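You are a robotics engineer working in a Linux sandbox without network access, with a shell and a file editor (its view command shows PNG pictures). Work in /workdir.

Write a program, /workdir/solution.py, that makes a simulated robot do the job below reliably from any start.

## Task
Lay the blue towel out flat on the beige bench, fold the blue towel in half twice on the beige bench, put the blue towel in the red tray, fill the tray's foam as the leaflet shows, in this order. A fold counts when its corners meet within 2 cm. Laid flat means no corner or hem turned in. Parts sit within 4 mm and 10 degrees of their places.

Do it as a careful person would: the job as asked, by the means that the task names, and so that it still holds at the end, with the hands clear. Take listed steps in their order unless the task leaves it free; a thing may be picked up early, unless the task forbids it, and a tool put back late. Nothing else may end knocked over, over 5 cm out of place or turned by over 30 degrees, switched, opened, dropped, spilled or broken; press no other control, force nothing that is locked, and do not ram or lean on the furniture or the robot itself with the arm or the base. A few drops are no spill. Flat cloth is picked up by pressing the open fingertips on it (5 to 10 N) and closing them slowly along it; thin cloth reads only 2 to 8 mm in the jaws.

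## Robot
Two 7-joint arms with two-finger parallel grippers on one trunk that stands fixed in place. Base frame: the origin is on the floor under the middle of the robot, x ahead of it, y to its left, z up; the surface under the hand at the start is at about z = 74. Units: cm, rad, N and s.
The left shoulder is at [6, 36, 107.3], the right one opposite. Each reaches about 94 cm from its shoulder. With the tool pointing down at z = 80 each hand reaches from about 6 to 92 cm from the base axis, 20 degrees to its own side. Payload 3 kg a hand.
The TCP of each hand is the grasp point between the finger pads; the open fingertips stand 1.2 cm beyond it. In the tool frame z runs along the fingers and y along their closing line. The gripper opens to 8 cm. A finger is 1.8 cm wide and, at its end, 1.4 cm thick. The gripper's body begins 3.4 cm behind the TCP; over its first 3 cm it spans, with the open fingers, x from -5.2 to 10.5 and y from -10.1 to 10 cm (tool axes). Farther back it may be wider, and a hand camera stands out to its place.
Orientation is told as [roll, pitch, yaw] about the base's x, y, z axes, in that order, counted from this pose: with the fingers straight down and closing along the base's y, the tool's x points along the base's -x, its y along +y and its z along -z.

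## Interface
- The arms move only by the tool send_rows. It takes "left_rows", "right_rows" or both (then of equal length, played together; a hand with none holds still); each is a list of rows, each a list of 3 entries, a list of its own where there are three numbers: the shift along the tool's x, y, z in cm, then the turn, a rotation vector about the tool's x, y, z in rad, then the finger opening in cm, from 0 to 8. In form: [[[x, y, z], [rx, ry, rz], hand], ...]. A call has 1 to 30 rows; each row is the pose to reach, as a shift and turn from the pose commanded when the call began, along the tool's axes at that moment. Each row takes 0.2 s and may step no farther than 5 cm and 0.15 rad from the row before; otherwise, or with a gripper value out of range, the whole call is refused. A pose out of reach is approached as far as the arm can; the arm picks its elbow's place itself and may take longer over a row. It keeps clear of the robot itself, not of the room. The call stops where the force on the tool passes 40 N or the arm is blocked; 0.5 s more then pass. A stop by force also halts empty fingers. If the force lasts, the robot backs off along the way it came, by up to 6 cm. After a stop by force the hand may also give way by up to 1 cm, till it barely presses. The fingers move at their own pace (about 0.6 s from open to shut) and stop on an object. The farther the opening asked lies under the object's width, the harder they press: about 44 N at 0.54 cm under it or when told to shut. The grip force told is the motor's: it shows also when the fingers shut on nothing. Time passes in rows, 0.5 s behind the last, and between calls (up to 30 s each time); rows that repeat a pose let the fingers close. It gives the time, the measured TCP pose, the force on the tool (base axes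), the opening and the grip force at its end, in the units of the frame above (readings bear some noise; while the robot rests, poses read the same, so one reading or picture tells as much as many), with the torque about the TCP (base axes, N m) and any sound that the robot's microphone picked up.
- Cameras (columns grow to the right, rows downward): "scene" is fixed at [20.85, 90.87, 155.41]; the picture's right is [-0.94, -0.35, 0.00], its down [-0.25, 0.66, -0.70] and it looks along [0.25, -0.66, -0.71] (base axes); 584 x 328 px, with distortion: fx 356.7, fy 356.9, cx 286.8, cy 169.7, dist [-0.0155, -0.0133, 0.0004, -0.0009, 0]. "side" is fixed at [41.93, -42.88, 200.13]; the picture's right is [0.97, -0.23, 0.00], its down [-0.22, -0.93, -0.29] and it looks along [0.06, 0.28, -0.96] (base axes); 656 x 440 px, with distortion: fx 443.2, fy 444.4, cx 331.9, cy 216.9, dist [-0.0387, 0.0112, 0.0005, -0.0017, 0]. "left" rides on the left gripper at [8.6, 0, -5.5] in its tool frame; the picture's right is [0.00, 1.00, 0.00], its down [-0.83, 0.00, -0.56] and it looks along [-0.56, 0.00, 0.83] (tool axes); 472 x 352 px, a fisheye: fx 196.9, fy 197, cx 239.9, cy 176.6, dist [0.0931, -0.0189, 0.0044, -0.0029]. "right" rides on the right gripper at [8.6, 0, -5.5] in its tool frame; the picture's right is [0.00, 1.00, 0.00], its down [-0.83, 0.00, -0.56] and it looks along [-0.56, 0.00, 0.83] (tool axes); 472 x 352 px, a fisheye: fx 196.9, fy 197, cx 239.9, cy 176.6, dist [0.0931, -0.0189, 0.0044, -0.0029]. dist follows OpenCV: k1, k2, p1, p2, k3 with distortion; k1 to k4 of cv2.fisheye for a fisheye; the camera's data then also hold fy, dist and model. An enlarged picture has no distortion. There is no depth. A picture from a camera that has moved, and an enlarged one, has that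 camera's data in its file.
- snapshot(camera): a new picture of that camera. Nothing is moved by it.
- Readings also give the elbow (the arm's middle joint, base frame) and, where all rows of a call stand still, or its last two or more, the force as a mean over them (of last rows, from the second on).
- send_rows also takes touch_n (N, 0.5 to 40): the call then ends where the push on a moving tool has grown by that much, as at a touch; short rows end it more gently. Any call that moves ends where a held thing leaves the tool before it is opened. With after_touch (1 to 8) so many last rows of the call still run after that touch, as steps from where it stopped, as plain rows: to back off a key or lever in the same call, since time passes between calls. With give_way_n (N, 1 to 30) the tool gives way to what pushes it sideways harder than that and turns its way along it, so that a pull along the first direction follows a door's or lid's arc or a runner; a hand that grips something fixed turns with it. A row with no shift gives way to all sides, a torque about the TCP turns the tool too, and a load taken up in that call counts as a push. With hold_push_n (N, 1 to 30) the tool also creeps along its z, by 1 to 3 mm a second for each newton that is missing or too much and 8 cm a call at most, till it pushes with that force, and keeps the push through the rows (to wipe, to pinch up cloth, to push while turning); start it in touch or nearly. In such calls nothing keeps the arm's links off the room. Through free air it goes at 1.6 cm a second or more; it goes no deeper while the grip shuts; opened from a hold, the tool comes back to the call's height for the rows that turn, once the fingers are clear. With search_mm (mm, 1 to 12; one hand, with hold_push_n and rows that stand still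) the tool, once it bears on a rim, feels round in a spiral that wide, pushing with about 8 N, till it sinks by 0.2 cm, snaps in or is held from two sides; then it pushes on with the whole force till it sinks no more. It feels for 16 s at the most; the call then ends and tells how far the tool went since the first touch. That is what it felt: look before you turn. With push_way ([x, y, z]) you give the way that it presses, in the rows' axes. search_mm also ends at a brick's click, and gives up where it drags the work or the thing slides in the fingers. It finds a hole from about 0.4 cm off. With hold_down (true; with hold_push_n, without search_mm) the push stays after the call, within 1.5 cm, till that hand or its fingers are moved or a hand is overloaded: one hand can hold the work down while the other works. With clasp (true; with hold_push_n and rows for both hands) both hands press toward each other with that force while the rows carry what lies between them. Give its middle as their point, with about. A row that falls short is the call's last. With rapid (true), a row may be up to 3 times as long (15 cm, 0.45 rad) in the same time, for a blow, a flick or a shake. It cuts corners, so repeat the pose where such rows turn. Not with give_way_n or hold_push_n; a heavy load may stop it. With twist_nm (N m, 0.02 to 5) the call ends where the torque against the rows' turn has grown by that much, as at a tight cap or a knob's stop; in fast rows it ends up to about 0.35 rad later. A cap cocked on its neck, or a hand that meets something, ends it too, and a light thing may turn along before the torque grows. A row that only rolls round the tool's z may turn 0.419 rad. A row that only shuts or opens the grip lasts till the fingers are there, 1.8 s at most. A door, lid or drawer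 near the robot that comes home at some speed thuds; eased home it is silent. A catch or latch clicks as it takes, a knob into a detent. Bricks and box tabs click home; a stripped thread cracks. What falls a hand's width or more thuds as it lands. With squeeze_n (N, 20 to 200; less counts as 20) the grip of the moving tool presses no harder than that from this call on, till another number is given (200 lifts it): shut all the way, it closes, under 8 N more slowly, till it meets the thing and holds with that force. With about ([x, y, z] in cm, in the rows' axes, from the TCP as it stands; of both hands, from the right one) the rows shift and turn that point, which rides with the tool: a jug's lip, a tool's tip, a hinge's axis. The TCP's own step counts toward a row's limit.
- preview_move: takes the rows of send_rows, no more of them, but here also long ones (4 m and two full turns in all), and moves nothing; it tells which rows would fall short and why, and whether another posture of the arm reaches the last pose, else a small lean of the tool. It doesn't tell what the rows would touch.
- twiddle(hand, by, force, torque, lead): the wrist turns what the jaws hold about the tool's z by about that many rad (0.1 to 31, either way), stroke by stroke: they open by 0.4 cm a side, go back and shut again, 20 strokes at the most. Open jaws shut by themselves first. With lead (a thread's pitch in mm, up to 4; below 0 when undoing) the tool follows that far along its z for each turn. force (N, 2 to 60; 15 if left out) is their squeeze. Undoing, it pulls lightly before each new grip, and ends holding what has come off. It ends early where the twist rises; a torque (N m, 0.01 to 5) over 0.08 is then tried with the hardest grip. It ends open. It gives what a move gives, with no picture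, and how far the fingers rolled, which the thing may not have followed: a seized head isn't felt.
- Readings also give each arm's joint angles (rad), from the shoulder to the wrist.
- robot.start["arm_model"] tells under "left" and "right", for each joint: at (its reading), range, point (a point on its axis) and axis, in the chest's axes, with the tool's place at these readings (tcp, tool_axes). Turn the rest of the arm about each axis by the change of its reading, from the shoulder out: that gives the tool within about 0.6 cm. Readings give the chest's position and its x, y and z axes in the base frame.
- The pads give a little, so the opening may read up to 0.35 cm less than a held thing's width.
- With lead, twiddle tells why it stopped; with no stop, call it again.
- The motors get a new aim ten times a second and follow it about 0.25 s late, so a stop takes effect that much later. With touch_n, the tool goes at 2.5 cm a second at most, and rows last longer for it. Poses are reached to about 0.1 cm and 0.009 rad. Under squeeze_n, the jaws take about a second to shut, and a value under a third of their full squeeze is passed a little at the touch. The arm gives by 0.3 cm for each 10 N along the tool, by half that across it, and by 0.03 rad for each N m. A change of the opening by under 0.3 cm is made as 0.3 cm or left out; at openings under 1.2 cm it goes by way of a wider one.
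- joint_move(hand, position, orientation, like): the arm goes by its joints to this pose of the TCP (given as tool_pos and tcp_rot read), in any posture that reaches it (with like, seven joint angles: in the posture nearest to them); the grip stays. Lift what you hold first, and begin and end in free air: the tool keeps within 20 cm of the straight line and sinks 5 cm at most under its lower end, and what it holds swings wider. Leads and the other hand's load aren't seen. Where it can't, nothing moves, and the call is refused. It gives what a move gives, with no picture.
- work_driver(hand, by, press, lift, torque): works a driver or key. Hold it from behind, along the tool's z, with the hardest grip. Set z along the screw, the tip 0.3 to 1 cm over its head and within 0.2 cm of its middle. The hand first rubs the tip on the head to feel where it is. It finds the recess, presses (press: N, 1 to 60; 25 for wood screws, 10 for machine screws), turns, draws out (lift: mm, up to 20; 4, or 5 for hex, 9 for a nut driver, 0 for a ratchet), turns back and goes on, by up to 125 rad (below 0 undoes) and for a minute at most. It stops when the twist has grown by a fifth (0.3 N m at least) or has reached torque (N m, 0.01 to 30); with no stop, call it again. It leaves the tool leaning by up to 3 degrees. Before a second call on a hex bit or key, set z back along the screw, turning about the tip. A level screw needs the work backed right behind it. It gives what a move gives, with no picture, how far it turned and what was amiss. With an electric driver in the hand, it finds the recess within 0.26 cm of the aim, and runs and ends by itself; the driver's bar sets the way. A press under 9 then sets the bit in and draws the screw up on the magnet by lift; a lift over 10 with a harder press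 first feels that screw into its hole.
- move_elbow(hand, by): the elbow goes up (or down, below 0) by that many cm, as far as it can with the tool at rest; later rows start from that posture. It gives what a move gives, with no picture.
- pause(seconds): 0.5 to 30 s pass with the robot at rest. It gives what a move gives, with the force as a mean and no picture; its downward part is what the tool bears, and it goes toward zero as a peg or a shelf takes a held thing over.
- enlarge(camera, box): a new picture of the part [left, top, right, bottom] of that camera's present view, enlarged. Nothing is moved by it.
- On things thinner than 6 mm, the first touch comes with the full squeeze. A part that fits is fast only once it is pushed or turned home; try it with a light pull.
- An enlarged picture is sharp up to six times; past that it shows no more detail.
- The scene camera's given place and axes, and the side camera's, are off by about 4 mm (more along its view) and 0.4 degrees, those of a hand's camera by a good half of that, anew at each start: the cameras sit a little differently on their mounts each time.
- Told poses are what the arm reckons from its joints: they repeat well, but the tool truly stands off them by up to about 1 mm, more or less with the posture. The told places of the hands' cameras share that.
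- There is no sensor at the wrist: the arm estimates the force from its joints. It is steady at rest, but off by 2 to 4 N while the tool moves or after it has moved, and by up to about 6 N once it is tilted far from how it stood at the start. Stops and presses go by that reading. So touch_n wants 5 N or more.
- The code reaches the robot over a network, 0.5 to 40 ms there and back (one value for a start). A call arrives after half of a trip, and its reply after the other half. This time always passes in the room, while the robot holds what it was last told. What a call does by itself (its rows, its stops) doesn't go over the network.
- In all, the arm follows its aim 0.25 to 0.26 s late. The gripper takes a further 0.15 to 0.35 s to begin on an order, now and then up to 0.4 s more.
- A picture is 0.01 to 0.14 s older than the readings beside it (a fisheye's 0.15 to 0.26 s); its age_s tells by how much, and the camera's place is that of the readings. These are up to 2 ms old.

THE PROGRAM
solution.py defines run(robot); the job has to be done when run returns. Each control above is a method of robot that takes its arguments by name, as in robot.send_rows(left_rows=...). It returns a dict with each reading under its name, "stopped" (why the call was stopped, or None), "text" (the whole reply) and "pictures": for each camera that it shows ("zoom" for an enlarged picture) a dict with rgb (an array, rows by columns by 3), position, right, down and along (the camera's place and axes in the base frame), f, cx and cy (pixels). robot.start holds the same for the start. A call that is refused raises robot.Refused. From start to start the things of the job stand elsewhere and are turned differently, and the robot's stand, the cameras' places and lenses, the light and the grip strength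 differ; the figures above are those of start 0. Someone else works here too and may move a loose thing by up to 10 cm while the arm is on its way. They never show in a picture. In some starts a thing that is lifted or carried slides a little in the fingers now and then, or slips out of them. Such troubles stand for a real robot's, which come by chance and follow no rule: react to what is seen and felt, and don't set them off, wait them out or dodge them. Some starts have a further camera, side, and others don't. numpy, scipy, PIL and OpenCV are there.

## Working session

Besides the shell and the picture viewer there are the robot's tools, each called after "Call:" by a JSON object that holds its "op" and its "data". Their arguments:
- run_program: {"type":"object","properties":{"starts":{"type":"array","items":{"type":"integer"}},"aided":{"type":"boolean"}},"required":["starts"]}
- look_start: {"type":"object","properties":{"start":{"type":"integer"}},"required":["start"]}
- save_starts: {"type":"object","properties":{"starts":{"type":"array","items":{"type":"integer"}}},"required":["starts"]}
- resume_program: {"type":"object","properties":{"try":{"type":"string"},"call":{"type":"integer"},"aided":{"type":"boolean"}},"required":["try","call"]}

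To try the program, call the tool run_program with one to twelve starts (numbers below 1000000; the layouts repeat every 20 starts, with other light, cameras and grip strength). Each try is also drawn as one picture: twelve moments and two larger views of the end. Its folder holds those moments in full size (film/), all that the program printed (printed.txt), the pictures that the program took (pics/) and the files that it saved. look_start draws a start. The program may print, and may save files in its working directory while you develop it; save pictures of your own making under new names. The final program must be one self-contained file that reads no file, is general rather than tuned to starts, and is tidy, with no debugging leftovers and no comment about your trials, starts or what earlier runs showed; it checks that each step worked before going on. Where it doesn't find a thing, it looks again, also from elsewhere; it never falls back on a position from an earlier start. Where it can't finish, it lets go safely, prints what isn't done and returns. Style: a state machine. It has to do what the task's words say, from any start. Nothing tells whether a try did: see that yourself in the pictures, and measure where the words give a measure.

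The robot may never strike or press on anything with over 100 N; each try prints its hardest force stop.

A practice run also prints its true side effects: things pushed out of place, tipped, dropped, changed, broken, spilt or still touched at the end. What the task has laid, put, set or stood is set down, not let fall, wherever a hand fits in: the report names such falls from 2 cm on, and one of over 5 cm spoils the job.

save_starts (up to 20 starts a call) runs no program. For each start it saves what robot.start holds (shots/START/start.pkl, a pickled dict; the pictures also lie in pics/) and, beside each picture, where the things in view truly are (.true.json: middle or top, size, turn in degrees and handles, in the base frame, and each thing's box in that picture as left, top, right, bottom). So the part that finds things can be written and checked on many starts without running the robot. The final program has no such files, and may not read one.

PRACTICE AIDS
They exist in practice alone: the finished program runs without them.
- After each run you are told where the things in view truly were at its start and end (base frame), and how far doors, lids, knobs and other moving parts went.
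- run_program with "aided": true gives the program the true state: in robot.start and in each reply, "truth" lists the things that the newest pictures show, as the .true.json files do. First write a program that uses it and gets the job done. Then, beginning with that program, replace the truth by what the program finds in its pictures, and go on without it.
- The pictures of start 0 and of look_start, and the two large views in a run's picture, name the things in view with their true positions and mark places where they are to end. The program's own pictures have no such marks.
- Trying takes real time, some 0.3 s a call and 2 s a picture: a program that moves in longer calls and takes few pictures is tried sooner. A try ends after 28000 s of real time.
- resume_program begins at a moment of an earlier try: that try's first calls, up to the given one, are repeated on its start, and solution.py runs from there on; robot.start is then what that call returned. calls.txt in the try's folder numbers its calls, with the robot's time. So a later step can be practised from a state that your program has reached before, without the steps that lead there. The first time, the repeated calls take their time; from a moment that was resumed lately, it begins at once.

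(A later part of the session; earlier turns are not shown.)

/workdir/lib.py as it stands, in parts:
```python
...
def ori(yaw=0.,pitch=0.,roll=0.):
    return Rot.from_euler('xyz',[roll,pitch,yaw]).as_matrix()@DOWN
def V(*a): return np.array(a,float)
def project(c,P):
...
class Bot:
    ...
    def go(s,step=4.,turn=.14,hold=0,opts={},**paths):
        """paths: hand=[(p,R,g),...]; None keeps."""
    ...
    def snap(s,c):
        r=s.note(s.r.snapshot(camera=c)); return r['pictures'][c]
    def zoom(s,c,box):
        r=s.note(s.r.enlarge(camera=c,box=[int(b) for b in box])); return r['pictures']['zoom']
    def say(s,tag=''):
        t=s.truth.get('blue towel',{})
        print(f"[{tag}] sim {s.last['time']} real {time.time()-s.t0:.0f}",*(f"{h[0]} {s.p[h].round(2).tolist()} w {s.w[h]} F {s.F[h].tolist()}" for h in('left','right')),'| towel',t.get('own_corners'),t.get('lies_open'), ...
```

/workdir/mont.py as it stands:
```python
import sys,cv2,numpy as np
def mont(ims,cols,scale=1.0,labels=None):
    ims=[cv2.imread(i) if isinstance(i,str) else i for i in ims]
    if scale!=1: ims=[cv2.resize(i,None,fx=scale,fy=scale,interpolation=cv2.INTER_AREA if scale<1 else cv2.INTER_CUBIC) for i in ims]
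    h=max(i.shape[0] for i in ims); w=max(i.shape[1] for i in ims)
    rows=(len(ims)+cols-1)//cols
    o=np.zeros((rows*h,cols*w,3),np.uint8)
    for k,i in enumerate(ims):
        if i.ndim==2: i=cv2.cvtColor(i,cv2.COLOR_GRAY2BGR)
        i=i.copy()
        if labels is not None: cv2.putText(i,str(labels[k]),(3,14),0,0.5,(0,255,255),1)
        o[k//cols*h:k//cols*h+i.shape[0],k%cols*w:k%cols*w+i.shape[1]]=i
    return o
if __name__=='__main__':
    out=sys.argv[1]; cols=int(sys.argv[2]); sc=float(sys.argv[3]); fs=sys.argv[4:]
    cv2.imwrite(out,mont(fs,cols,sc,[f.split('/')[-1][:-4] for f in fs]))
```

Call:
{"op": "run_program", "data": {"starts": [2], "aided": true}}

```text
start 2: the program ran to its end; ended at 24 s after 22 calls; force stops 0; side effects: shift towel is still touched; picture: runs/003_start2/film.png
truly, at the start (base frame, cm): blue towel middle [59.9, 1.6, 75.9], its own corners [[63.9, 3.6, 74.1], [69.9, -1.8, 76.3], [63.1, -9.8, 74.1], [48.5, 10.2, 74.1]], 33% lying open; beige bench top [64.8, 8.0, 74.0], turned -90.0 degrees; red tray top [68.0, -24.0, 74.4], turned -90.0 degrees; grease tin middle [46.7, 27.1, 75.8], turned 142.0 degrees; oil bottle middle [66.4, 23.7, 78.3], turned 120.0 degrees; threadlock bottle middle [51.2, 35.3, 77.5], turned 131.0 degrees; bit case middle [60.3, 52.2, 76.1], turned 139.0 degrees; earplug case middle [58.2, 38.8, 76.0], turned -3.0 degrees; air coupling middle [59.1, 27.8, 76.1], turned 54.0 degrees; red tray middle [61.5, -24.0, 75.5], turned -90.0 degrees; leaflet middle [81.4, 46.5, 88.3], turned -90.0 degrees
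truly, at the end (base frame, cm): blue towel middle [56.7, 13.6, 92.5], its own corners [[56.8, 15.6, 87.8], [55.4, 5.4, 74.1], [51.5, 12.2, 82.0], [53.5, 14.2, 114.7]], 14% lying open; beige bench top [64.8, 8.0, 74.0], turned -90.0 degrees; red tray top [68.0, -24.0, 74.4], turned -90.0 degrees; grease tin middle [46.7, 27.1, 75.8], turned 142.0 degrees; oil bottle middle [66.4, 23.7, 78.3], turned 120.0 degrees; threadlock bottle middle [51.2, 35.3, 77.5], turned 131.0 degrees; bit case middle [60.3, 52.2, 76.1], turned 139.0 degrees; earplug case middle [58.2, 38.8, 76.0], turned -3.0 degrees; air coupling middle [59.1, 27.8, 76.1], turned 54.0 degrees; red tray middle [61.5, -24.0, 75.5], turned -90.0 degrees
ts allow a turn about the tool's z of: [4.887, -2.269]
chest position: [-0.0, 0.0, 107.29]
chest axes: [[1.0, 0.0, 0.0001], [0.0, 1.0, 0.0], [-0.0001, 0.0, 1.0]]
[low] sim 14.9 real 50 l [50.22, 8.91, 75.32] w 0.26 F [1.2, 1.2, 4.8] r [62.52, -7.85, 76.58] w 3.48 F [0.7, 0.8, -0.2] | towel [[63.9, 3.6, 74.1], [69.9, -1.8, 76.3], [63.1, -9.8, 74.1], [48.8, 9.0, 74.9]] 0.33 79.6
  STOPPED stopped in row 5 (right hand): the force on the tool changed by as much as was asked; the commanded pose now lies on the row's line, as far along as the tool got
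[touch] sim 16.4 real 55 l [50.21, 8.9, 75.35] w 0.26 F [1.6, -0.5, -0.1] r [62.58, -7.86, 75.37] w 3.48 F [1.2, 0.4, 0.5] | towel [[63.9, 3.6, 74.1], [69.9, -1.7, 76.3], [63.1, -9.8, 74.1], [48.8, 9.0, 74.9]] 0.33 79.6
[pinch] sim 19.1 real 66 l [50.21, 8.9, 75.35] w 0.26 F [1.5, -0.6, -0.1] r [62.69, -7.76, 75.34] w 0.0 F [2.1, 1.8, 6.7] | towel [[63.9, 3.6, 74.1], [69.9, -1.7, 76.4], [63.1, -8.0, 74.0], [48.8, 9.0, 74.9]] 0.32 79.6
time: 19.1
left_tool_pos: [50.21, 8.9, 75.35]
left_tcp_rot: [-0.001, -0.003, 0.0]
left_ft_force: [1.5, -0.6, -0.1]
left_mean force: [1.52, -0.55, -0.17]
left_torque: [0.09, 0.11, -0.02]
left_gripper_width: 0.26
left_grip_force: 7.4
left_joint angles: [0.347, 0.555, 0.164, 2.279, -0.274, 0.321, 0.747]
left_elbow: [27.7, 26.71, 129.89]
right_tool_pos: [62.69, -7.76, 75.34]
right_tcp_rot: [0.002, -0.002, 0.005]
right_ft_force: [2.1, 1.8, 6.7]
right_mean force: [0.94, 1.13, 6.5]
right_torque: [-0.01, 0.22, -0.12]
right_gripper_width: 0.0
right_grip_force: 25.5
right_joint angles: [0.37, 0.757, 0.091, 1.845, -0.119, 0.541, 0.532]
right_elbow: [31.5, -25.3, 124.61]
right joints allow a turn about the tool's z of: [1.92, -4.712]
chest position: [-0.0, 0.0, 107.29]
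chest axes: [[1.0, 0.0, 0.0001], [0.0, 1.0, 0.0], [-0.0001, 0.0, 1.0]]
[lift] sim 20.5 real 74 l [50.16, 8.94, 85.35] w 0.26 F [-0.3, 1.0, -1.1] r [62.59, -7.92, 84.93] w 0.0 F [0.2, -0.3, 0.6] | towel [[63.9, 3.6, 74.1], [69.9, -1.7, 76.4], [61.9, -11.2, 74.1], [48.7, 9.0, 84.9]] 0.33 85.6
[lift] sim 22.2 real 84 l [54.96, 14.02, 99.95] w 0.26 F [2.0, 0.5, -1.5] r [54.91, -9.94, 100.0] w 0.0 F [0.7, 0.6, 0.2] | towel [[63.3, 11.3, 74.2], [68.4, -1.0, 76.5], [46.8, -1.2, 74.1], [53.5, 14.1, 99.5]] 0.26 100.1
[lift] sim 23.6 real 90 l [55.01, 14.07, 115.05] w 0.26 F [1.1, -0.9, -3.1] r [55.13, -10.05, 114.98] w 0.0 F [1.5, 0.0, -0.9] | towel [[56.1, 16.5, 87.7], [55.4, 5.4, 74.1], [48.2, 16.5, 82.3], [53.5, 14.2, 114.6]] 0.16 115.2
```

```bash
cd /workdir; head -c 1500 runs/003_start2/printed.txt; python3 mont.py tmp/a.png 4 0.9 $(ls runs/003_start2/pics/*.png | tail -n +5)
```

```text
/workdir/runs/003_start2 ['.link', 'solution.py', 'printed.txt', 'pics']
[start] sim 0.0 real 0 l [53.93, 36.95, 105.85] w 7.99 F [0.0, 0.0, 0.0] r [55.1, -19.65, 99.76] w 7.99 F [0.0, 0.0, 0.0] | towel [[63.9, 3.6, 74.1], [69.9, -1.8, 76.3], [63.1, -9.8, 74.1], [48.5, 10.2, 74.1]] 0.33 79.6
[above] sim 2.8 real 4 l [50.0, 8.94, 86.02] w 3.48 F [3.1, 0.8, -1.1] r [62.51, -7.86, 86.05] w 3.48 F [1.2, 0.9, 1.3] | towel [[63.9, 3.6, 74.1], [69.9, -1.8, 76.3], [63.1, -9.8, 74.1], [48.5, 10.2, 74.1]] 0.33 79.6
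[low] sim 4.0 real 8 l [50.24, 9.04, 76.46] w 3.48 F [1.0, -1.2, -1.0] r [62.53, -7.89, 86.03] w 3.48 F [1.5, 0.9, 0.9] | towel [[63.9, 3.6, 74.1], [69.9, -1.8, 76.3], [63.1, -9.8, 74.1], [48.5, 10.2, 74.1]] 0.33 79.6
  STOPPED stopped in row 4 (left hand): the force on the tool changed by as much as was asked; the commanded pose now lies on the row's line, as far along as the tool got
[touch] sim 5.3 real 12 l [50.16, 9.0, 75.35] w 3.48 F [1.9, 1.4, 1.0] r [62.53, -7.89, 86.02] w 3.48 F [1.1, 0.8, 0.7] | towel [[63.9, 3.6, 74.1], [69.9, -1.8, 76.3], [63.1, -9.8, 74.1], [48.3, 10.3, 74.3]] 0.33 79.6
[pinch] sim 13.7 real 45 l [50.22, 8.9, 75.32] w 0.26 F [2.4, 1.9, 6.7] r [62.53, -7.89, 86.02] w 3.48 F [1.2, 0.7, 0.7] | towel [[63.9, 3.6, 74.1], [69.9, -1.8, 76.3], [63.1, -9.8, 74.1], [48.8, 9.0, 74.9]] 0.33 79.6
time: 13.7
left_tool_pos: [50.22, 8.9, 75.32]
left_tcp_rot: [-0.003, -0.005, 0.0]
left_ft_force: [2.4, 1.9, 6.7]
left_mean force: [1.98, 0.97, 6.71]
left_torque: [-
```

View /workdir/tmp/a.png

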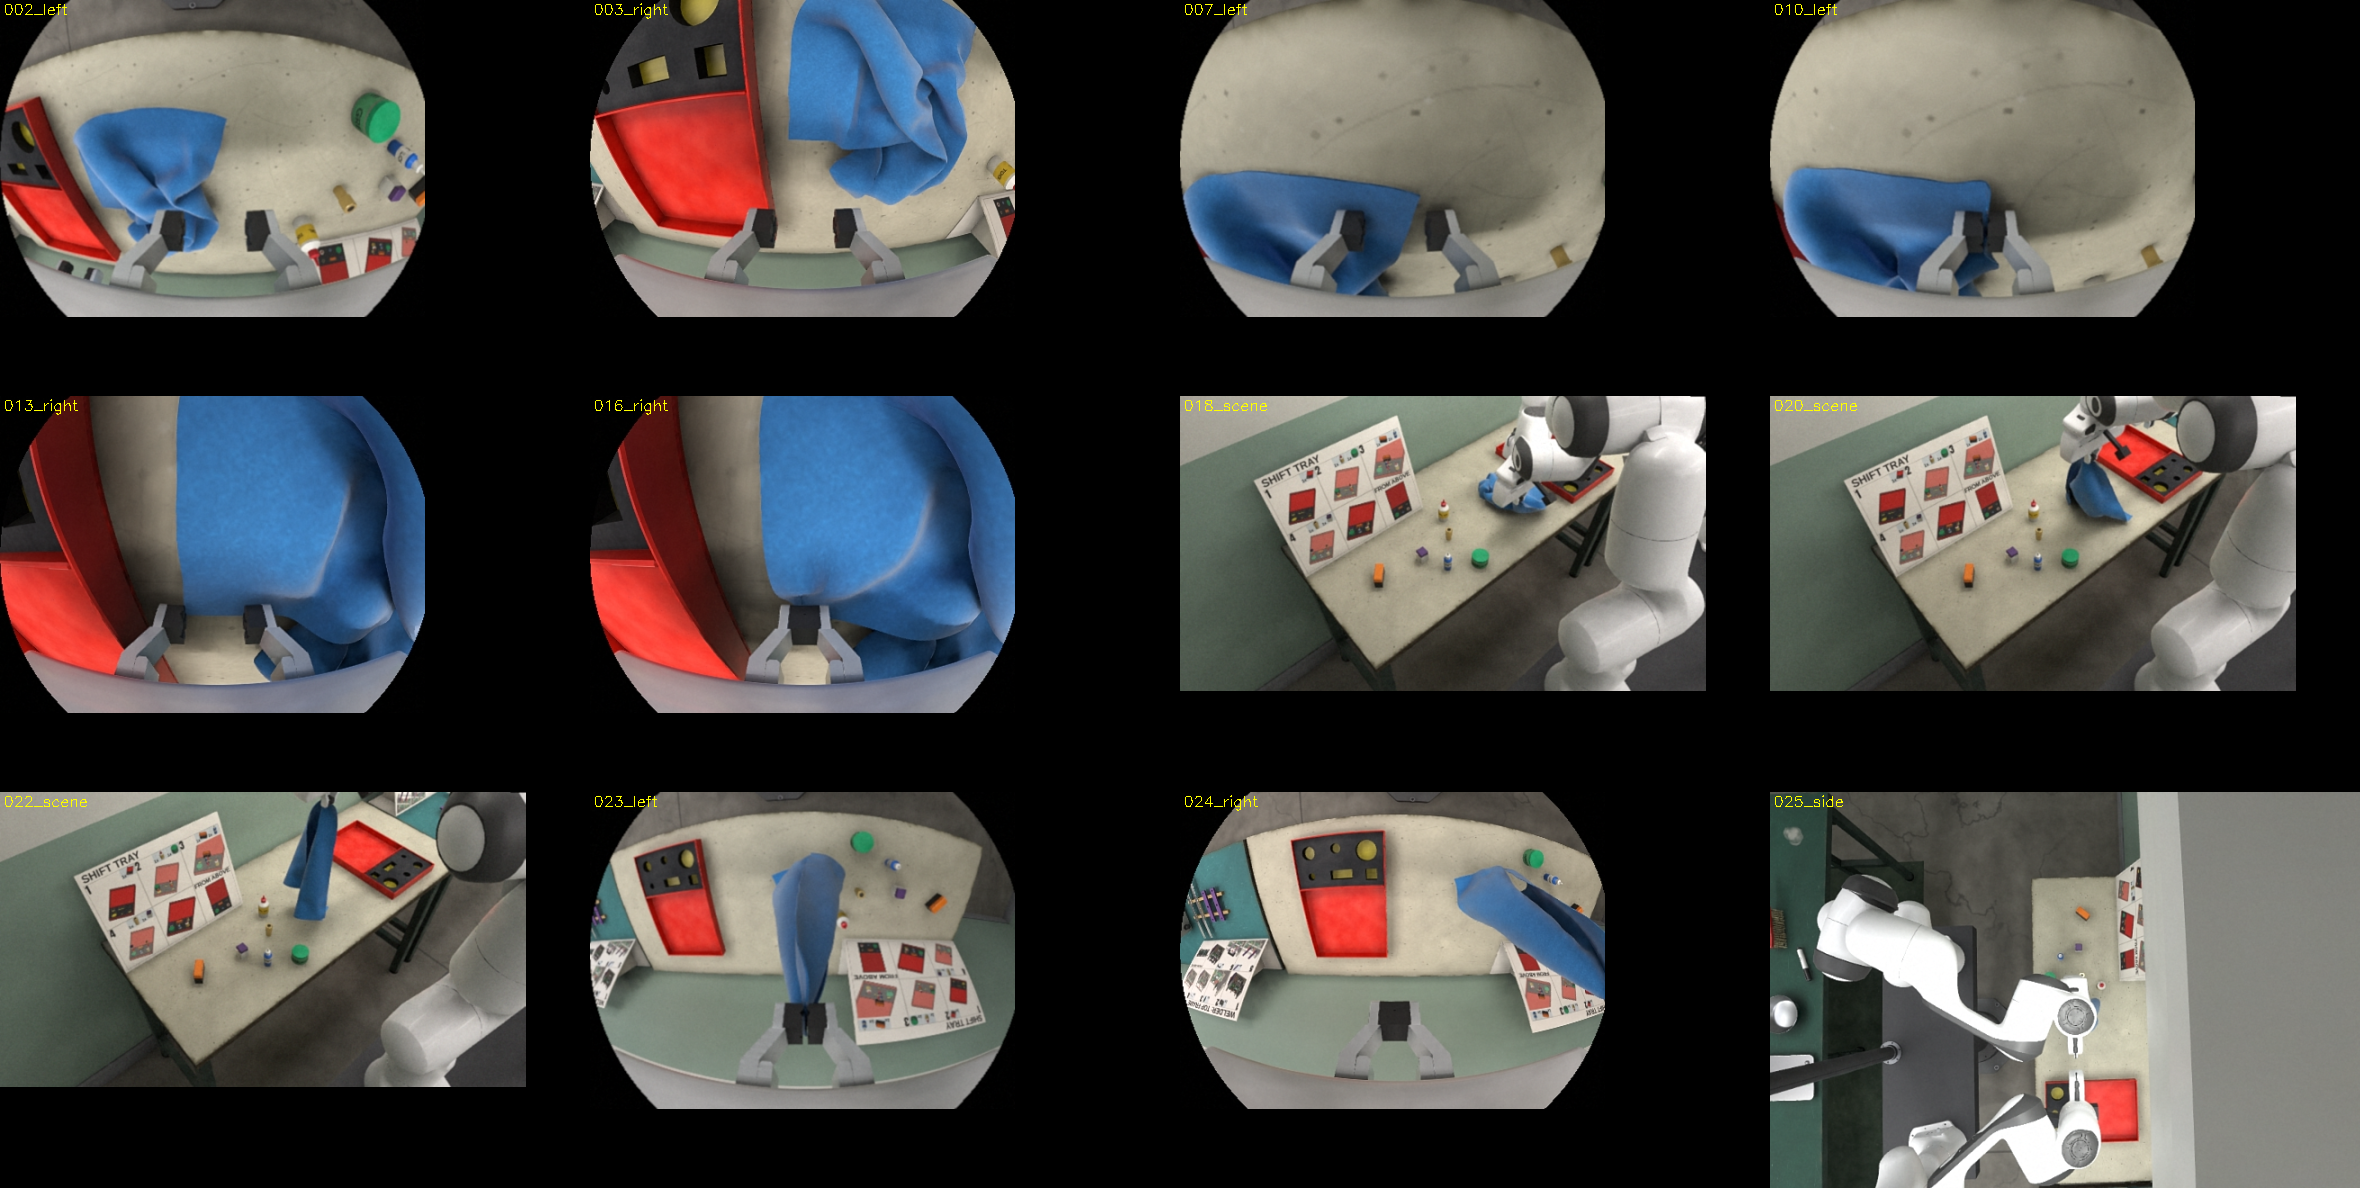

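```bash
cd /workdir; cat >> lib.py <<'E'
CAM=V(8.6,0,-5.5)
def cam_now(b,h,c0):
    """the hand camera's data at the present pose, from a picture c0 taken at pose (p0,R0)"""
    c,p0,R0=c0; M=b.R[h]@R0.T; o=dict(c)
    o['position']=b.p[h]+M@(c['position']-p0)
    for k in('right','down','along'): o[k]=M@c[k]
    return o
def shot(b,h,pts):
    if not hasattr(b,'c0'):
        s=b.r.start; b.c0={}
        for k in('left','right'):
            a=s[k+'_tcp_rot']; R=ori(a[2],a[1],a[0]); p=np.array(s[k+'_tool_pos'])
            b.c0[k]=(dict(position=p+R@CAM,right=R@V(0,1,0),down=R@V(-.828,0,-.561),along=R@V(-.561,0,.828),f=196.9,cx=239.9,cy=176.6,dist=[0.0931,-0.0189,0.0044,-0.0029],model='fisheye'),p,R)
    uv=project(cam_now(b,h,b.c0[h]),pts)
    lo=np.clip(uv.min(0),0,[470,350]); hi=np.clip(uv.max(0),2,[472,352])
    return b.zoom(h,[lo[0],lo[1],hi[0],hi[1]])
def square(c,r,z=74): return np.array([[c[0]+i*r,c[1]+j*r,z] for i in(-1,0,1) for j in(-1,0,1)])
def look(b,h,c,height,pitch=.3,yaw=0.,back=0.,g=8.):
    R=ori(yaw,pitch); return (V(c[0]-back,c[1],height)-R@CAM,R,g)
def ortho(c,x0,x1,y0,y1,z=74,res=.1):
    X,Y=np.meshgrid(np.arange(x1,x0,-res),np.arange(y1,y0,-res),indexing='ij')
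    uv=project(c,np.stack([X,Y,np.full_like(X,z)],-1)).astype(np.float32)
    return cv2.remap(c['rgb'],uv[...,0],uv[...,1],cv2.INTER_LINEAR)
E
cat > solution.py <<'E'
import sys,os
sys.path.insert(0,'/workdir')
from lib import *
def run(robot):
    b=Bot(robot); b.say('start'); D={}
    c=np.array(b.truth['blue towel']['centre']); B=np.array(b.truth['beige bench_top']['top']); T=np.array(b.truth['red tray']['centre'])
    pc=V(B[0]-8,B[1]+33,74)
    b.go(left=[(V(*b.p['left'][:2],110),),look(b,'left',pc,118,back=6)],right=[(V(*b.p['right'][:2],108),),look(b,'right',c,112,back=2)]); b.say('above')
    D['towel']=shot(b,'right',square(c,16)); D['towel_f']=b.snap('right')
    D['parts']=shot(b,'left',square(pc,25)); D['parts_f']=b.snap('left')
    f=T+V(-11,0,1)
    b.go(right=look(b,'right',f,102)); D['foam']=shot(b,'right',square(f,13,76.5))
    D['truth']=b.truth
    pickle.dump(D,open('D.pkl','wb')); b.say('end')
E
```

```text
(no output)
```

Call:
{"op": "run_program", "data": {"starts": [0,1,2,3,4,5,6,7,8,9], "aided": true}}

```text
start 0: the program ran to its end; ended at 4 s after 7 calls; force stops 0; side effects: none; picture: runs/004_start0/film.png
truly, at the start (base frame, cm): blue towel middle [50.6, -1.5, 76.1], its own corners [[53.5, 1.0, 74.1], [61.7, -4.2, 75.8], [54.1, -10.4, 74.1], [37.4, 3.6, 74.1]], 30% lying open; beige bench top [59.7, -2.0, 74.0], turned -90.0 degrees; red tray top [63.0, -34.0, 74.4], turned -90.0 degrees; grease tin middle [38.4, 24.1, 75.8], turned -108.0 degrees; oil bottle middle [51.5, 32.7, 78.3], turned -66.0 degrees; threadlock bottle middle [56.8, 30.6, 77.5], turned -89.0 degrees; bit case middle [62.4, 14.6, 76.1], turned -94.0 degrees; earplug case middle [52.4, 23.7, 76.0], turned 13.0 degrees; air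 coupling middle [46.4, 45.1, 76.1], turned 60.0 degrees; leaflet middle [76.2, 33.4, 88.3], turned -91.0 degrees; red tray middle [56.5, -34.0, 75.5], turned -90.0 degrees
truly, at the end (base frame, cm): blue towel middle [50.6, -1.5, 76.1], its own corners [[53.5, 1.0, 74.1], [61.7, -4.2, 75.8], [54.1, -10.4, 74.1], [37.4, 3.6, 74.1]], 30% lying open; beige bench top [59.7, -2.0, 74.0], turned -90.0 degrees; red tray top [63.0, -34.0, 74.4], turned -90.0 degrees; grease tin middle [38.4, 24.1, 75.8], turned -108.0 degrees; oil bottle middle [51.5, 32.7, 78.3], turned -66.0 degrees; threadlock bottle middle [56.8, 30.6, 77.5], turned -89.0 degrees; bit case middle [62.4, 14.6, 76.1], turned -94.0 degrees; earplug case middle [52.4, 23.7, 76.0], turned 13.0 degrees; air coupling middle [46.4, 45.1, 76.1], turned 60.0 degrees; red tray middle [56.5, -34.0, 75.5], turned -90.0 degrees; leaflet middle [76.2, 33.4, 88.3], turned -91.0 degrees
[start] sim 0.0 real 0 l [64.29, 19.95, 102.71] w 8.0 F [0.0, 0.0, 0.0] r [52.04, -17.95, 99.1] w 8.0 F [0.0, 0.0, 0.0] | towel [[53.5, 1.0, 74.1], [61.7, -4.2, 75.8], [54.1, -10.4, 74.1], [37.4, 3.6, 74.1]] 0.3 80.0
[above] sim 2.1 real 3 l [52.26, 30.97, 110.25] w 8.0 F [1.0, 0.0, -0.2] r [55.21, -1.49, 104.22] w 8.0 F [0.4, 0.2, 0.6] | towel [[53.5, 1.0, 74.1], [61.7, -4.2, 75.8], [54.1, -10.4, 74.1], [37.4, 3.6, 74.1]] 0.3 80.0
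[end] sim 4.5 real 11 l [52.25, 31.01, 110.24] w 8.0 F [1.0, 1.1, 0.3] r [52.11, -33.95, 94.11] w 8.0 F [0.5, 0.9, 0.1] | towel [[53.5, 1.0, 74.1], [61.7, -4.2, 75.8], [54.1, -10.4, 74.1], [37.4, 3.6, 74.1]] 0.3 80.0

start 1: the program ran to its end; ended at 6 s after 7 calls; force stops 0; side effects: none; picture: runs/004_start1/film.png
truly, at the start (base frame, cm): blue towel middle [62.0, 3.3, 75.8], its own corners [[64.2, 6.7, 74.1], [72.8, 3.4, 75.8], [69.5, -7.6, 74.1], [48.6, 8.6, 74.1]], 34% lying open; beige bench top [59.8, 3.0, 74.0], turned -90.0 degrees; red tray top [63.0, -29.0, 74.4], turned -90.0 degrees; grease tin middle [46.9, 33.7, 75.8], turned 107.0 degrees; oil bottle middle [42.2, 18.0, 78.3], turned 103.0 degrees; threadlock bottle middle [58.0, 27.6, 77.5], turned 133.0 degrees; bit case middle [41.3, 51.6, 76.1], turned -82.0 degrees; earplug case middle [40.9, 25.0, 76.0], turned -16.0 degrees; air coupling middle [65.9, 10.8, 76.1], turned -74.0 degrees; leaflet middle [76.6, 40.8, 88.3], turned -91.0 degrees; red tray middle [56.5, -29.0, 75.5], turned -90.0 degrees
truly, at the end (base frame, cm): blue towel middle [62.0, 3.3, 75.8], its own corners [[64.2, 6.7, 74.1], [72.8, 3.4, 75.8], [69.5, -7.6, 74.1], [48.6, 8.6, 74.1]], 34% lying open; beige bench top [59.8, 3.0, 74.0], turned -90.0 degrees; red tray top [63.0, -29.0, 74.4], turned -90.0 degrees; grease tin middle [46.9, 33.7, 75.8], turned 107.0 degrees; oil bottle middle [42.2, 18.0, 78.3], turned 103.0 degrees; threadlock bottle middle [58.0, 27.6, 77.5], turned 133.0 degrees; bit case middle [41.3, 51.6, 76.1], turned -82.0 degrees; earplug case middle [40.9, 25.0, 76.0], turned -16.0 degrees; air coupling middle [65.9, 10.8, 76.1], turned -74.0 degrees;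 red tray middle [56.5, -29.0, 75.5], turned -90.0 degrees; leaflet middle [76.6, 40.8, 88.3], turned -91.0 degrees
[start] sim 0.0 real 0 l [50.2, 22.47, 98.27] w 8.01 F [0.0, 0.0, 0.0] r [62.94, -27.87, 107.43] w 8.01 F [0.0, 0.0, 0.0] | towel [[64.2, 6.7, 74.1], [72.8, 3.4, 75.8], [69.5, -7.6, 74.1], [48.6, 8.6, 74.1]] 0.34 79.3
[above] sim 3.0 real 3 l [52.38, 36.04, 110.2] w 8.01 F [1.5, 0.6, 2.0] r [66.61, 3.35, 104.14] w 8.01 F [0.5, -0.2, 0.3] | towel [[64.2, 6.7, 74.1], [72.8, 3.4, 75.8], [69.5, -7.6, 74.1], [48.6, 8.6, 74.1]] 0.34 79.3
[end] sim 5.9 real 13 l [52.37, 36.01, 110.21] w 8.01 F [3.9, 0.0, 1.2] r [51.89, -28.99, 94.24] w 8.01 F [1.7, 1.9, -0.4] | towel [[64.2, 6.7, 74.1], [72.8, 3.4, 75.8], [69.5, -7.6, 74.1], [48.6, 8.6, 74.1]] 0.34 79.3

start 2: the program ran to its end; ended at 5 s after 7 calls; force stops 0; side effects: none; picture: runs/004_start2/film.png
truly, at the start (base frame, cm): blue towel middle [59.9, 1.6, 75.9], its own corners [[63.9, 3.6, 74.1], [69.9, -1.8, 76.3], [63.1, -9.8, 74.1], [48.5, 10.2, 74.1]], 33% lying open; beige bench top [64.8, 8.0, 74.0], turned -90.0 degrees; red tray top [68.0, -24.0, 74.4], turned -90.0 degrees; grease tin middle [46.7, 27.1, 75.8], turned 142.0 degrees; oil bottle middle [66.4, 23.7, 78.3], turned 120.0 degrees; threadlock bottle middle [51.2, 35.3, 77.5], turned 131.0 degrees; bit case middle [60.3, 52.2, 76.1], turned 139.0 degrees; earplug case middle [58.2, 38.8, 76.0], turned -3.0 degrees; air coupling middle [59.1, 27.8, 76.1], turned 54.0 degrees; red tray middle [61.5, -24.0, 75.5], turned -90.0 degrees; leaflet middle [81.4, 46.5, 88.3], turned -90.0 degrees
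truly, at the end (base frame, cm): blue towel middle [59.9, 1.6, 75.9], its own corners [[63.9, 3.6, 74.1], [69.9, -1.8, 76.3], [63.1, -9.8, 74.1], [48.5, 10.2, 74.1]], 33% lying open; beige bench top [64.8, 8.0, 74.0], turned -90.0 degrees; red tray top [68.0, -24.0, 74.4], turned -90.0 degrees; grease tin middle [46.7, 27.1, 75.8], turned 142.0 degrees; oil bottle middle [66.4, 23.7, 78.3], turned 120.0 degrees; threadlock bottle middle [51.2, 35.3, 77.5], turned 131.0 degrees; bit case middle [60.3, 52.2, 76.1], turned 139.0 degrees; earplug case middle [58.2, 38.8, 76.0], turned -3.0 degrees; air coupling middle [59.1, 27.8, 76.1], turned 54.0 degrees; red tray middle [61.5, -24.0, 75.5], turned -90.0 degrees; leaflet middle [81.4, 46.5, 88.3], turned -90.0 degrees
[start] sim 0.0 real 0 l [53.93, 36.95, 105.85] w 7.99 F [0.0, 0.0, 0.0] r [55.1, -19.65, 99.76] w 7.99 F [0.0, 0.0, 0.0] | towel [[63.9, 3.6, 74.1], [69.9, -1.8, 76.3], [63.1, -9.8, 74.1], [48.5, 10.2, 74.1]] 0.33 79.6
[above] sim 2.5 real 3 l [57.35, 41.02, 110.21] w 7.99 F [3.5, -1.5, -2.9] r [64.46, 1.66, 104.15] w 7.99 F [2.1, 0.5, 0.4] | towel [[63.9, 3.6, 74.1], [69.9, -1.8, 76.3], [63.1, -9.8, 74.1], [48.5, 10.2, 74.1]] 0.33 79.6
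[end] sim 4.8 real 12 l [57.34, 41.02, 110.24] w 7.99 F [1.0, -0.9, -1.4] r [57.15, -24.08, 94.2] w 7.99 F [1.6, 2.0, 0.0] | towel [[63.9, 3.6, 74.1], [69.9, -1.8, 76.3], [63.1, -9.8, 74.1], [48.5, 10.2, 74.1]] 0.33 79.6

start 3: the program ran to its end; ended at 6 s after 7 calls; force stops 0; side effects: none; picture: runs/004_start3/film.png
truly, at the start (base frame, cm): blue towel middle [66.9, 10.0, 76.1], its own corners [[69.7, 12.5, 74.2], [77.3, 6.2, 75.2], [70.2, -2.3, 74.7], [57.8, 18.9, 74.1]], 28% lying open; beige bench top [69.8, 8.0, 74.0], turned -90.0 degrees; red tray top [73.0, -24.0, 74.4], turned -90.0 degrees; grease tin middle [59.9, 51.3, 75.8], turned -85.0 degrees; oil bottle middle [62.5, 29.2, 78.3], turned -119.0 degrees; threadlock bottle middle [59.5, 35.4, 77.5], turned -109.0 degrees; bit case middle [72.3, 26.9, 76.1], turned 150.0 degrees; earplug case middle [46.9, 34.3, 76.0], turned 5.0 degrees; air coupling middle [72.4, 51.7, 76.1], turned 49.0 degrees; red tray middle [66.5, -24.0, 75.5], turned -90.0 degrees
truly, at the end (base frame, cm): blue towel middle [66.9, 10.0, 76.1], its own corners [[69.7, 12.5, 74.2], [77.3, 6.2, 75.2], [70.2, -2.3, 74.7], [57.8, 18.9, 74.1]], 28% lying open; beige bench top [69.8, 8.0, 74.0], turned -90.0 degrees; red tray top [73.0, -24.0, 74.4], turned -90.0 degrees; grease tin middle [59.9, 51.3, 75.8], turned -85.0 degrees; oil bottle middle [62.5, 29.2, 78.3], turned -119.0 degrees; threadlock bottle middle [59.5, 35.4, 77.5], turned -109.0 degrees; bit case middle [72.3, 26.9, 76.1], turned 150.0 degrees; earplug case middle [46.9, 34.3, 76.0], turned 5.0 degrees; air coupling middle [72.4, 51.7, 76.1], turned 49.0 degrees; red tray middle [66.5, -24.0, 75.5], turned -90.0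 degrees; leaflet middle [84.9, 43.8, 88.3], turned -90.0 degrees
[start] sim 0.0 real 0 l [31.32, 69.47, 103.51] w 8.0 F [0.0, 0.0, 0.0] r [47.97, -7.31, 103.26] w 8.0 F [0.0, 0.0, 0.0] | towel [[69.7, 12.5, 74.2], [77.3, 6.2, 75.2], [70.2, -2.3, 74.7], [57.8, 18.9, 74.1]] 0.28 79.9
[above] sim 3.1 real 4 l [56.75, 46.17, 110.13] w 8.0 F [0.4, 1.6, 1.4] r [66.48, 6.41, 104.96] w 8.0 F [-0.6, -2.2, 0.9] | towel [[69.7, 12.5, 74.2], [77.3, 6.2, 75.2], [70.2, -2.3, 74.7], [57.8, 18.9, 74.1]] 0.28 79.9
[end] sim 5.7 real 13 l [56.71, 46.22, 110.15] w 8.0 F [1.1, 0.8, 0.3] r [61.98, -24.0, 94.33] w 8.0 F [0.1, -0.3, -1.5] | towel [[69.7, 12.5, 74.2], [77.3, 6.2, 75.2], [70.2, -2.3, 74.7], [57.8, 18.9, 74.1]] 0.28 79.9

start 4: the program ran to its end; ended at 6 s after 7 calls; force stops 0; side effects: none; picture: runs/004_start4/film.png
truly, at the start (base frame, cm): blue towel middle [71.4, 5.6, 76.0], its own corners [[73.8, 6.3, 74.1], [79.7, -1.6, 75.3], [75.1, -6.2, 75.9], [62.4, 13.8, 77.1]], 29% lying open; beige bench top [69.7, 3.0, 74.0], turned -90.0 degrees; red tray top [73.0, -29.0, 74.4], turned -90.0 degrees; grease tin middle [65.1, 15.6, 75.8], turned -90.0 degrees; oil bottle middle [50.9, 31.8, 78.3], turned -137.0 degrees; threadlock bottle middle [57.0, 46.1, 77.5], turned 121.0 degrees; bit case middle [68.8, 24.3, 76.1], turned -10.0 degrees; earplug case middle [69.6, 30.0, 76.0], turned -17.0 degrees; air coupling middle [62.7, 37.2, 76.1], turned 115.0 degrees; red tray middle [66.5, -29.0, 75.5], turned -90.0 degrees; leaflet middle [86.0, 40.6, 88.3], turned -89.0 degrees
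truly, at the end (base frame, cm): blue towel middle [71.4, 5.6, 76.0], its own corners [[73.8, 6.3, 74.1], [79.7, -1.6, 75.3], [75.1, -6.2, 75.9], [62.4, 13.8, 77.1]], 29% lying open; beige bench top [69.7, 3.0, 74.0], turned -90.0 degrees; red tray top [73.0, -29.0, 74.4], turned -90.0 degrees; grease tin middle [65.1, 15.6, 75.8], turned -90.0 degrees; oil bottle middle [50.9, 31.8, 78.3], turned -137.0 degrees; threadlock bottle middle [57.0, 46.1, 77.5], turned 121.0 degrees; bit case middle [68.8, 24.3, 76.1], turned -10.0 degrees; earplug case middle [69.6, 30.0, 76.0], turned -17.0 degrees; air coupling middle [62.7, 37.2, 76.1], turned 115.0 degrees; red tray middle [66.5, -29.0, 75.5], turned -90.0 degrees; leaflet middle [86.0, 40.6, 88.3], turned -89.0 degrees
[start] sim 0.0 real 0 l [53.44, 21.52, 102.38] w 8.0 F [0.0, 0.0, 0.0] r [58.47, -19.34, 100.65] w 8.0 F [0.0, 0.0, 0.0] | towel [[73.8, 6.3, 74.1], [79.7, -1.6, 75.3], [75.1, -6.2, 75.9], [62.4, 13.8, 77.1]] 0.29 79.5
[above] sim 2.8 real 4 l [60.11, 32.41, 110.14] w 8.0 F [1.9, 1.7, 0.1] r [71.1, -1.2, 105.22] w 8.0 F [-0.4, -0.7, -0.5] | towel [[73.8, 6.3, 74.1], [79.7, -1.6, 75.3], [75.1, -6.2, 75.9], [62.4, 13.8, 77.1]] 0.29 79.5
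[end] sim 5.9 real 13 l [60.13, 32.44, 110.14] w 8.0 F [1.4, 1.2, 0.1] r [62.0, -29.02, 94.35] w 8.0 F [0.5, 0.6, -0.9] | towel [[73.8, 6.3, 74.1], [79.7, -1.6, 75.3], [75.1, -6.2, 75.9], [62.4, 13.8, 77.1]] 0.29 79.5

start 5: the program ran to its end; ended at 7 s after 7 calls; force stops 0; side effects: none; picture: runs/004_start5/film.png
truly, at the start (base frame, cm): blue towel middle [55.8, -2.3, 76.1], its own corners [[59.2, -0.7, 74.1], [63.4, -9.7, 74.6], [55.9, -14.5, 74.1], [49.2, 9.0, 74.1]], 32% lying open; beige bench top [54.7, -2.0, 74.0], turned -90.0 degrees; red tray top [58.0, -34.0, 74.4], turned -90.0 degrees; grease tin middle [56.5, 39.7, 75.8], turned -161.0 degrees; oil bottle middle [50.9, 11.7, 78.3], turned 170.0 degrees; threadlock bottle middle [56.5, 15.8, 77.5], turned -7.0 degrees; bit case middle [41.1, 40.7, 76.1], turned 52.0 degrees; earplug case middle [44.5, 31.6, 76.0], turned -50.0 degrees; air coupling middle [34.5, 11.9, 76.1], turned -16.0 degrees; red tray middle [51.5, -34.0, 75.5], turned -90.0 degrees; leaflet middle [70.4, 35.9, 88.3], turned -93.0 degrees
truly, at the end (base frame, cm): blue towel middle [55.8, -2.3, 76.1], its own corners [[59.2, -0.7, 74.1], [63.4, -9.7, 74.6], [55.9, -14.5, 74.1], [49.2, 9.0, 74.1]], 32% lying open; beige bench top [54.7, -2.0, 74.0], turned -90.0 degrees; red tray top [58.0, -34.0, 74.4], turned -90.0 degrees; grease tin middle [56.5, 39.7, 75.8], turned -161.0 degrees; oil bottle middle [50.9, 11.7, 78.3], turned 170.0 degrees; threadlock bottle middle [56.5, 15.8, 77.5], turned -7.0 degrees; bit case middle [41.1, 40.7, 76.1], turned 52.0 degrees; earplug case middle [44.5, 31.6, 76.0], turned -50.0 degrees; air coupling middle [34.5, 11.9, 76.1], turned -16.0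 degrees; red tray middle [51.5, -34.0, 75.5], turned -90.0 degrees; leaflet middle [70.4, 35.9, 88.3], turned -93.0 degrees
[start] sim 0.0 real 0 l [51.35, 26.72, 107.89] w 7.99 F [0.0, 0.0, 0.0] r [55.02, -27.01, 98.88] w 7.99 F [0.0, 0.0, 0.0] | towel [[59.2, -0.7, 74.1], [63.4, -9.7, 74.6], [55.9, -14.5, 74.1], [49.2, 9.0, 74.1]] 0.32 80.2
[above] sim 3.3 real 4 l [47.31, 30.98, 110.25] w 7.99 F [-1.7, 0.0, -0.7] r [60.43, -2.33, 104.19] w 7.99 F [-0.3, -1.0, 1.5] | towel [[59.2, -0.7, 74.1], [63.4, -9.7, 74.6], [55.9, -14.5, 74.1], [49.2, 9.0, 74.1]] 0.32 80.2
[end] sim 6.5 real 14 l [47.31, 30.95, 110.24] w 7.99 F [-2.0, -0.7, 0.0] r [47.11, -33.89, 94.13] w 7.99 F [-1.4, -0.6, -0.9] | towel [[59.2, -0.7, 74.1], [63.4, -9.7, 74.6], [55.9, -14.5, 74.1], [49.2, 9.0, 74.1]] 0.32 80.2

start 6: the program ran to its end; ended at 6 s after 7 calls; force stops 0; side effects: none; picture: runs/004_start6/film.png
truly, at the start (base frame, cm): blue towel middle [55.8, 6.6, 75.9], its own corners [[59.2, 8.3, 74.1], [65.6, 2.9, 76.2], [57.3, -6.4, 74.1], [46.0, 15.9, 74.1]], 32% lying open; beige bench top [54.7, 8.0, 74.0], turned -90.0 degrees; red tray top [58.0, -24.0, 74.4], turned -90.0 degrees; grease tin middle [47.3, 26.9, 75.8], turned 140.0 degrees; oil bottle middle [38.2, 25.6, 78.3], turned 95.0 degrees; threadlock bottle middle [53.9, 43.4, 77.5], turned -82.0 degrees; bit case middle [53.6, 34.6, 76.1], turned 43.0 degrees; earplug case middle [37.4, 43.6, 76.0], turned 16.0 degrees; air coupling middle [41.2, 18.6, 76.1], turned -177.0 degrees; leaflet middle [68.3, 44.9, 88.3], turned -82.0 degrees; red tray middle [51.5, -24.0, 75.5], turned -90.0 degrees
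truly, at the end (base frame, cm): blue towel middle [55.8, 6.6, 75.9], its own corners [[59.2, 8.3, 74.1], [65.6, 2.9, 76.2], [57.3, -6.4, 74.1], [46.0, 15.9, 74.1]], 32% lying open; beige bench top [54.7, 8.0, 74.0], turned -90.0 degrees; red tray top [58.0, -24.0, 74.4], turned -90.0 degrees; grease tin middle [47.3, 26.9, 75.8], turned 140.0 degrees; oil bottle middle [38.2, 25.6, 78.3], turned 95.0 degrees; threadlock bottle middle [53.9, 43.4, 77.5], turned -82.0 degrees; bit case middle [53.6, 34.6, 76.1], turned 43.0 degrees; earplug case middle [37.4, 43.6, 76.0], turned 16.0 degrees; air coupling middle [41.2, 18.6, 76.1], turned -177.0 degrees; red tray middle [51.5, -24.0, 75.5], turned -90.0 degrees; leaflet middle [68.3, 44.9, 88.3], turned -82.0 degrees
[start] sim 0.0 real 0 l [45.44, 37.97, 103.43] w 7.99 F [0.0, 0.0, 0.0] r [65.9, -17.55, 99.95] w 7.99 F [0.0, 0.0, 0.0] | towel [[59.2, 8.3, 74.1], [65.6, 2.9, 76.2], [57.3, -6.4, 74.1], [46.0, 15.9, 74.1]] 0.32 80.1
[above] sim 3.3 real 4 l [47.28, 41.03, 110.2] w 7.99 F [-1.3, -0.4, -0.2] r [60.4, 6.55, 104.2] w 7.99 F [0.6, -1.5, 1.9] | towel [[59.2, 8.3, 74.1], [65.6, 2.9, 76.2], [57.3, -6.4, 74.1], [46.0, 15.9, 74.1]] 0.32 80.1
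[end] sim 6.5 real 15 l [47.28, 41.04, 110.2] w 7.99 F [-1.3, -0.1, 0.2] r [47.25, -23.97, 94.27] w 7.99 F [1.1, -1.0, 0.9] | towel [[59.2, 8.3, 74.1], [65.6, 2.9, 76.2], [57.3, -6.4, 74.1], [46.0, 15.9, 74.1]] 0.32 80.1

start 7: the program ran to its end; ended at 5 s after 7 calls; force stops 0; side effects: none; picture: runs/004_start7/film.png
truly, at the start (base frame, cm): blue towel middle [58.8, -5.0, 75.8], its own corners [[62.5, -4.6, 74.1], [67.1, -12.5, 75.4], [58.8, -17.3, 74.3], [51.8, 5.4, 74.1]], 32% lying open; beige bench top [59.7, -2.0, 74.0], turned -90.0 degrees; red tray top [63.0, -34.0, 74.4], turned -90.0 degrees; grease tin middle [49.9, 43.0, 75.8], turned 33.0 degrees; oil bottle middle [51.8, 16.9, 78.3], turned 7.0 degrees; threadlock bottle middle [54.1, 24.4, 77.5], turned 53.0 degrees; bit case middle [46.1, 10.9, 76.1], turned 75.0 degrees; earplug case middle [64.0, 15.6, 76.0], turned -155.0 degrees; air coupling middle [54.2, 9.3, 76.1], turned 110.0 degrees; leaflet middle [76.3, 35.8, 88.3], turned -90.0 degrees; red tray middle [56.5, -34.0, 75.5], turned -90.0 degrees
truly, at the end (base frame, cm): blue towel middle [58.8, -5.0, 75.8], its own corners [[62.5, -4.6, 74.1], [67.1, -12.5, 75.4], [58.8, -17.3, 74.3], [51.8, 5.4, 74.1]], 32% lying open; beige bench top [59.7, -2.0, 74.0], turned -90.0 degrees; red tray top [63.0, -34.0, 74.4], turned -90.0 degrees; grease tin middle [49.9, 43.0, 75.8], turned 33.0 degrees; oil bottle middle [51.8, 16.9, 78.3], turned 7.0 degrees; threadlock bottle middle [54.1, 24.4, 77.5], turned 53.0 degrees; bit case middle [46.1, 10.9, 76.1], turned 75.0 degrees; earplug case middle [64.0, 15.6, 76.0], turned -155.0 degrees; air coupling middle [54.2, 9.3, 76.1], turned 110.0 degrees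; red tray middle [56.5, -34.0, 75.5], turned -90.0 degrees; leaflet middle [76.3, 35.8, 88.3], turned -90.0 degrees
[start] sim 0.0 real 0 l [60.0, 24.76, 104.4] w 8.0 F [0.0, 0.0, 0.0] r [57.82, -26.33, 104.61] w 8.0 F [0.0, 0.0, 0.0] | towel [[62.5, -4.6, 74.1], [67.1, -12.5, 75.4], [58.8, -17.3, 74.3], [51.8, 5.4, 74.1]] 0.32 79.6
[above] sim 2.2 real 3 l [52.21, 31.02, 110.25] w 8.0 F [1.6, -0.1, -1.2] r [63.35, -4.86, 104.18] w 8.0 F [0.4, -0.2, -0.5] | towel [[62.5, -4.6, 74.1], [67.1, -12.5, 75.4], [58.8, -17.3, 74.3], [51.8, 5.4, 74.1]] 0.32 79.6
[end] sim 4.7 real 13 l [52.25, 31.0, 110.21] w 8.0 F [0.6, -1.4, -0.5] r [52.09, -34.11, 94.29] w 8.0 F [0.0, 0.0, -0.2] | towel [[62.5, -4.6, 74.1], [67.1, -12.5, 75.4], [58.8, -17.3, 74.3], [51.8, 5.4, 74.1]] 0.32 79.6

start 8: the program ran to its end; ended at 6 s after 7 calls; force stops 0; side effects: none; picture: runs/004_start8/film.png
truly, at the start (base frame, cm): blue towel middle [43.5, 6.3, 76.0], its own corners [[47.1, 6.8, 74.1], [49.3, -2.7, 75.6], [46.4, -5.5, 75.5], [37.9, 15.0, 74.1]], 28% lying open; beige bench top [49.8, 8.0, 74.0], turned -90.0 degrees; red tray top [53.0, -24.0, 74.4], turned -90.0 degrees; grease tin middle [42.5, 43.2, 75.8], turned -168.0 degrees; oil bottle middle [43.5, 56.2, 78.3], turned -16.0 degrees; threadlock bottle middle [67.5, 16.1, 77.5], turned 57.0 degrees; bit case middle [31.1, 48.2, 76.1], turned -6.0 degrees; earplug case middle [50.9, 28.1, 76.0], turned 152.0 degrees; air coupling middle [45.6, 33.9, 76.1], turned 69.0 degrees; leaflet middle [64.6, 47.0, 88.3], turned -91.0 degrees; red tray middle [46.5, -24.0, 75.5], turned -90.0 degrees
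truly, at the end (base frame, cm): blue towel middle [43.5, 6.3, 76.0], its own corners [[47.1, 6.8, 74.1], [49.3, -2.7, 75.6], [46.4, -5.5, 75.5], [37.9, 15.0, 74.1]], 28% lying open; beige bench top [49.8, 8.0, 74.0], turned -90.0 degrees; red tray top [53.0, -24.0, 74.4], turned -90.0 degrees; grease tin middle [42.5, 43.2, 75.8], turned -168.0 degrees; oil bottle middle [43.5, 56.2, 78.3], turned -16.0 degrees; threadlock bottle middle [67.5, 16.1, 77.5], turned 57.0 degrees; bit case middle [31.1, 48.2, 76.1], turned -6.0 degrees; earplug case middle [50.9, 28.1, 76.0], turned 152.0 degrees; air coupling middle [45.6, 33.9, 76.1], turned 69.0 degrees; red tray middle [46.5, -24.0, 75.5], turned -90.0 degrees; leaflet middle [64.6, 47.0, 88.3], turned -91.0 degrees
[start] sim 0.0 real 0 l [52.43, 37.94, 106.93] w 8.0 F [0.0, 0.0, 0.0] r [61.91, -22.01, 107.92] w 8.0 F [0.0, 0.0, 0.0] | towel [[47.1, 6.8, 74.1], [49.3, -2.7, 75.6], [46.4, -5.5, 75.5], [37.9, 15.0, 74.1]] 0.28 80.0
[above] sim 3.1 real 4 l [42.41, 40.98, 110.21] w 8.0 F [0.4, -3.4, -1.9] r [48.13, 6.23, 104.17] w 8.0 F [-0.9, 1.4, -1.3] | towel [[47.1, 6.8, 74.1], [49.3, -2.7, 75.6], [46.4, -5.5, 75.5], [37.9, 15.0, 74.1]] 0.28 80.0
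[end] sim 6.3 real 12 l [42.4, 41.03, 110.2] w 8.0 F [1.8, -3.1, -1.4] r [42.07, -23.91, 94.41] w 8.0 F [-1.1, 1.1, -1.2] | towel [[47.1, 6.8, 74.1], [49.3, -2.7, 75.6], [46.4, -5.5, 75.5], [37.9, 15.0, 74.1]] 0.28 80.0

start 9: the program ran to its end; ended at 6 s after 7 calls; force stops 0; side effects: none; picture: runs/004_start9/film.png
truly, at the start (base frame, cm): blue towel middle [56.9, -1.4, 75.9], its own corners [[58.7, 2.0, 74.1], [67.2, -2.4, 74.2], [65.4, -10.9, 74.1], [44.0, 2.2, 74.1]], 34% lying open; beige bench top [59.7, -2.0, 74.0], turned -90.0 degrees; red tray top [63.0, -34.0, 74.4], turned -90.0 degrees; grease tin middle [57.8, 25.6, 75.8], turned -157.0 degrees; oil bottle middle [48.2, 29.6, 78.3], turned -91.0 degrees; threadlock bottle middle [42.2, 29.5, 77.5], turned 86.0 degrees; bit case middle [46.3, 21.5, 76.1], turned 142.0 degrees; earplug case middle [57.8, 42.5, 76.0], turned -165.0 degrees; air coupling middle [57.5, 14.9, 76.1], turned -167.0 degrees; red tray middle [56.5, -34.0, 75.5], turned -90.0 degrees; leaflet middle [76.4, 36.5, 88.3], turned -90.0 degrees
truly, at the end (base frame, cm): blue towel middle [56.9, -1.4, 75.9], its own corners [[58.7, 2.0, 74.1], [67.2, -2.4, 74.2], [65.4, -10.9, 74.1], [44.0, 2.2, 74.1]], 34% lying open; beige bench top [59.7, -2.0, 74.0], turned -90.0 degrees; red tray top [63.0, -34.0, 74.4], turned -90.0 degrees; grease tin middle [57.8, 25.6, 75.8], turned -157.0 degrees; oil bottle middle [48.2, 29.6, 78.3], turned -91.0 degrees; threadlock bottle middle [42.2, 29.5, 77.5], turned 86.0 degrees; bit case middle [46.3, 21.5, 76.1], turned 142.0 degrees; earplug case middle [57.8, 42.5, 76.0], turned -165.0 degrees; air coupling middle [57.5, 14.9, 76.1], turned -167.0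 degrees; red tray middle [56.5, -34.0, 75.5], turned -90.0 degrees; leaflet middle [76.4, 36.5, 88.3], turned -90.0 degrees
[start] sim 0.0 real 0 l [48.45, 22.65, 102.01] w 8.0 F [0.0, 0.0, 0.0] r [51.29, -19.06, 105.3] w 8.0 F [0.0, 0.0, 0.0] | towel [[58.7, 2.0, 74.1], [67.2, -2.4, 74.2], [65.4, -10.9, 74.1], [44.0, 2.2, 74.1]] 0.34 79.5
[above] sim 2.9 real 4 l [52.27, 30.88, 110.26] w 8.0 F [-0.8, 0.9, -1.0] r [61.51, -1.47, 104.22] w 8.0 F [1.0, 0.9, 0.1] | towel [[58.7, 2.0, 74.1], [67.2, -2.4, 74.2], [65.4, -10.9, 74.1], [44.0, 2.2, 74.1]] 0.34 79.5
[end] sim 6.1 real 14 l [52.27, 30.9, 110.24] w 8.0 F [0.0, 0.6, 0.1] r [52.15, -33.87, 94.19] w 8.0 F [0.5, 0.5, -0.8] | towel [[58.7, 2.0, 74.1], [67.2, -2.4, 74.2], [65.4, -10.9, 74.1], [44.0, 2.2, 74.1]] 0.34 79.5
```

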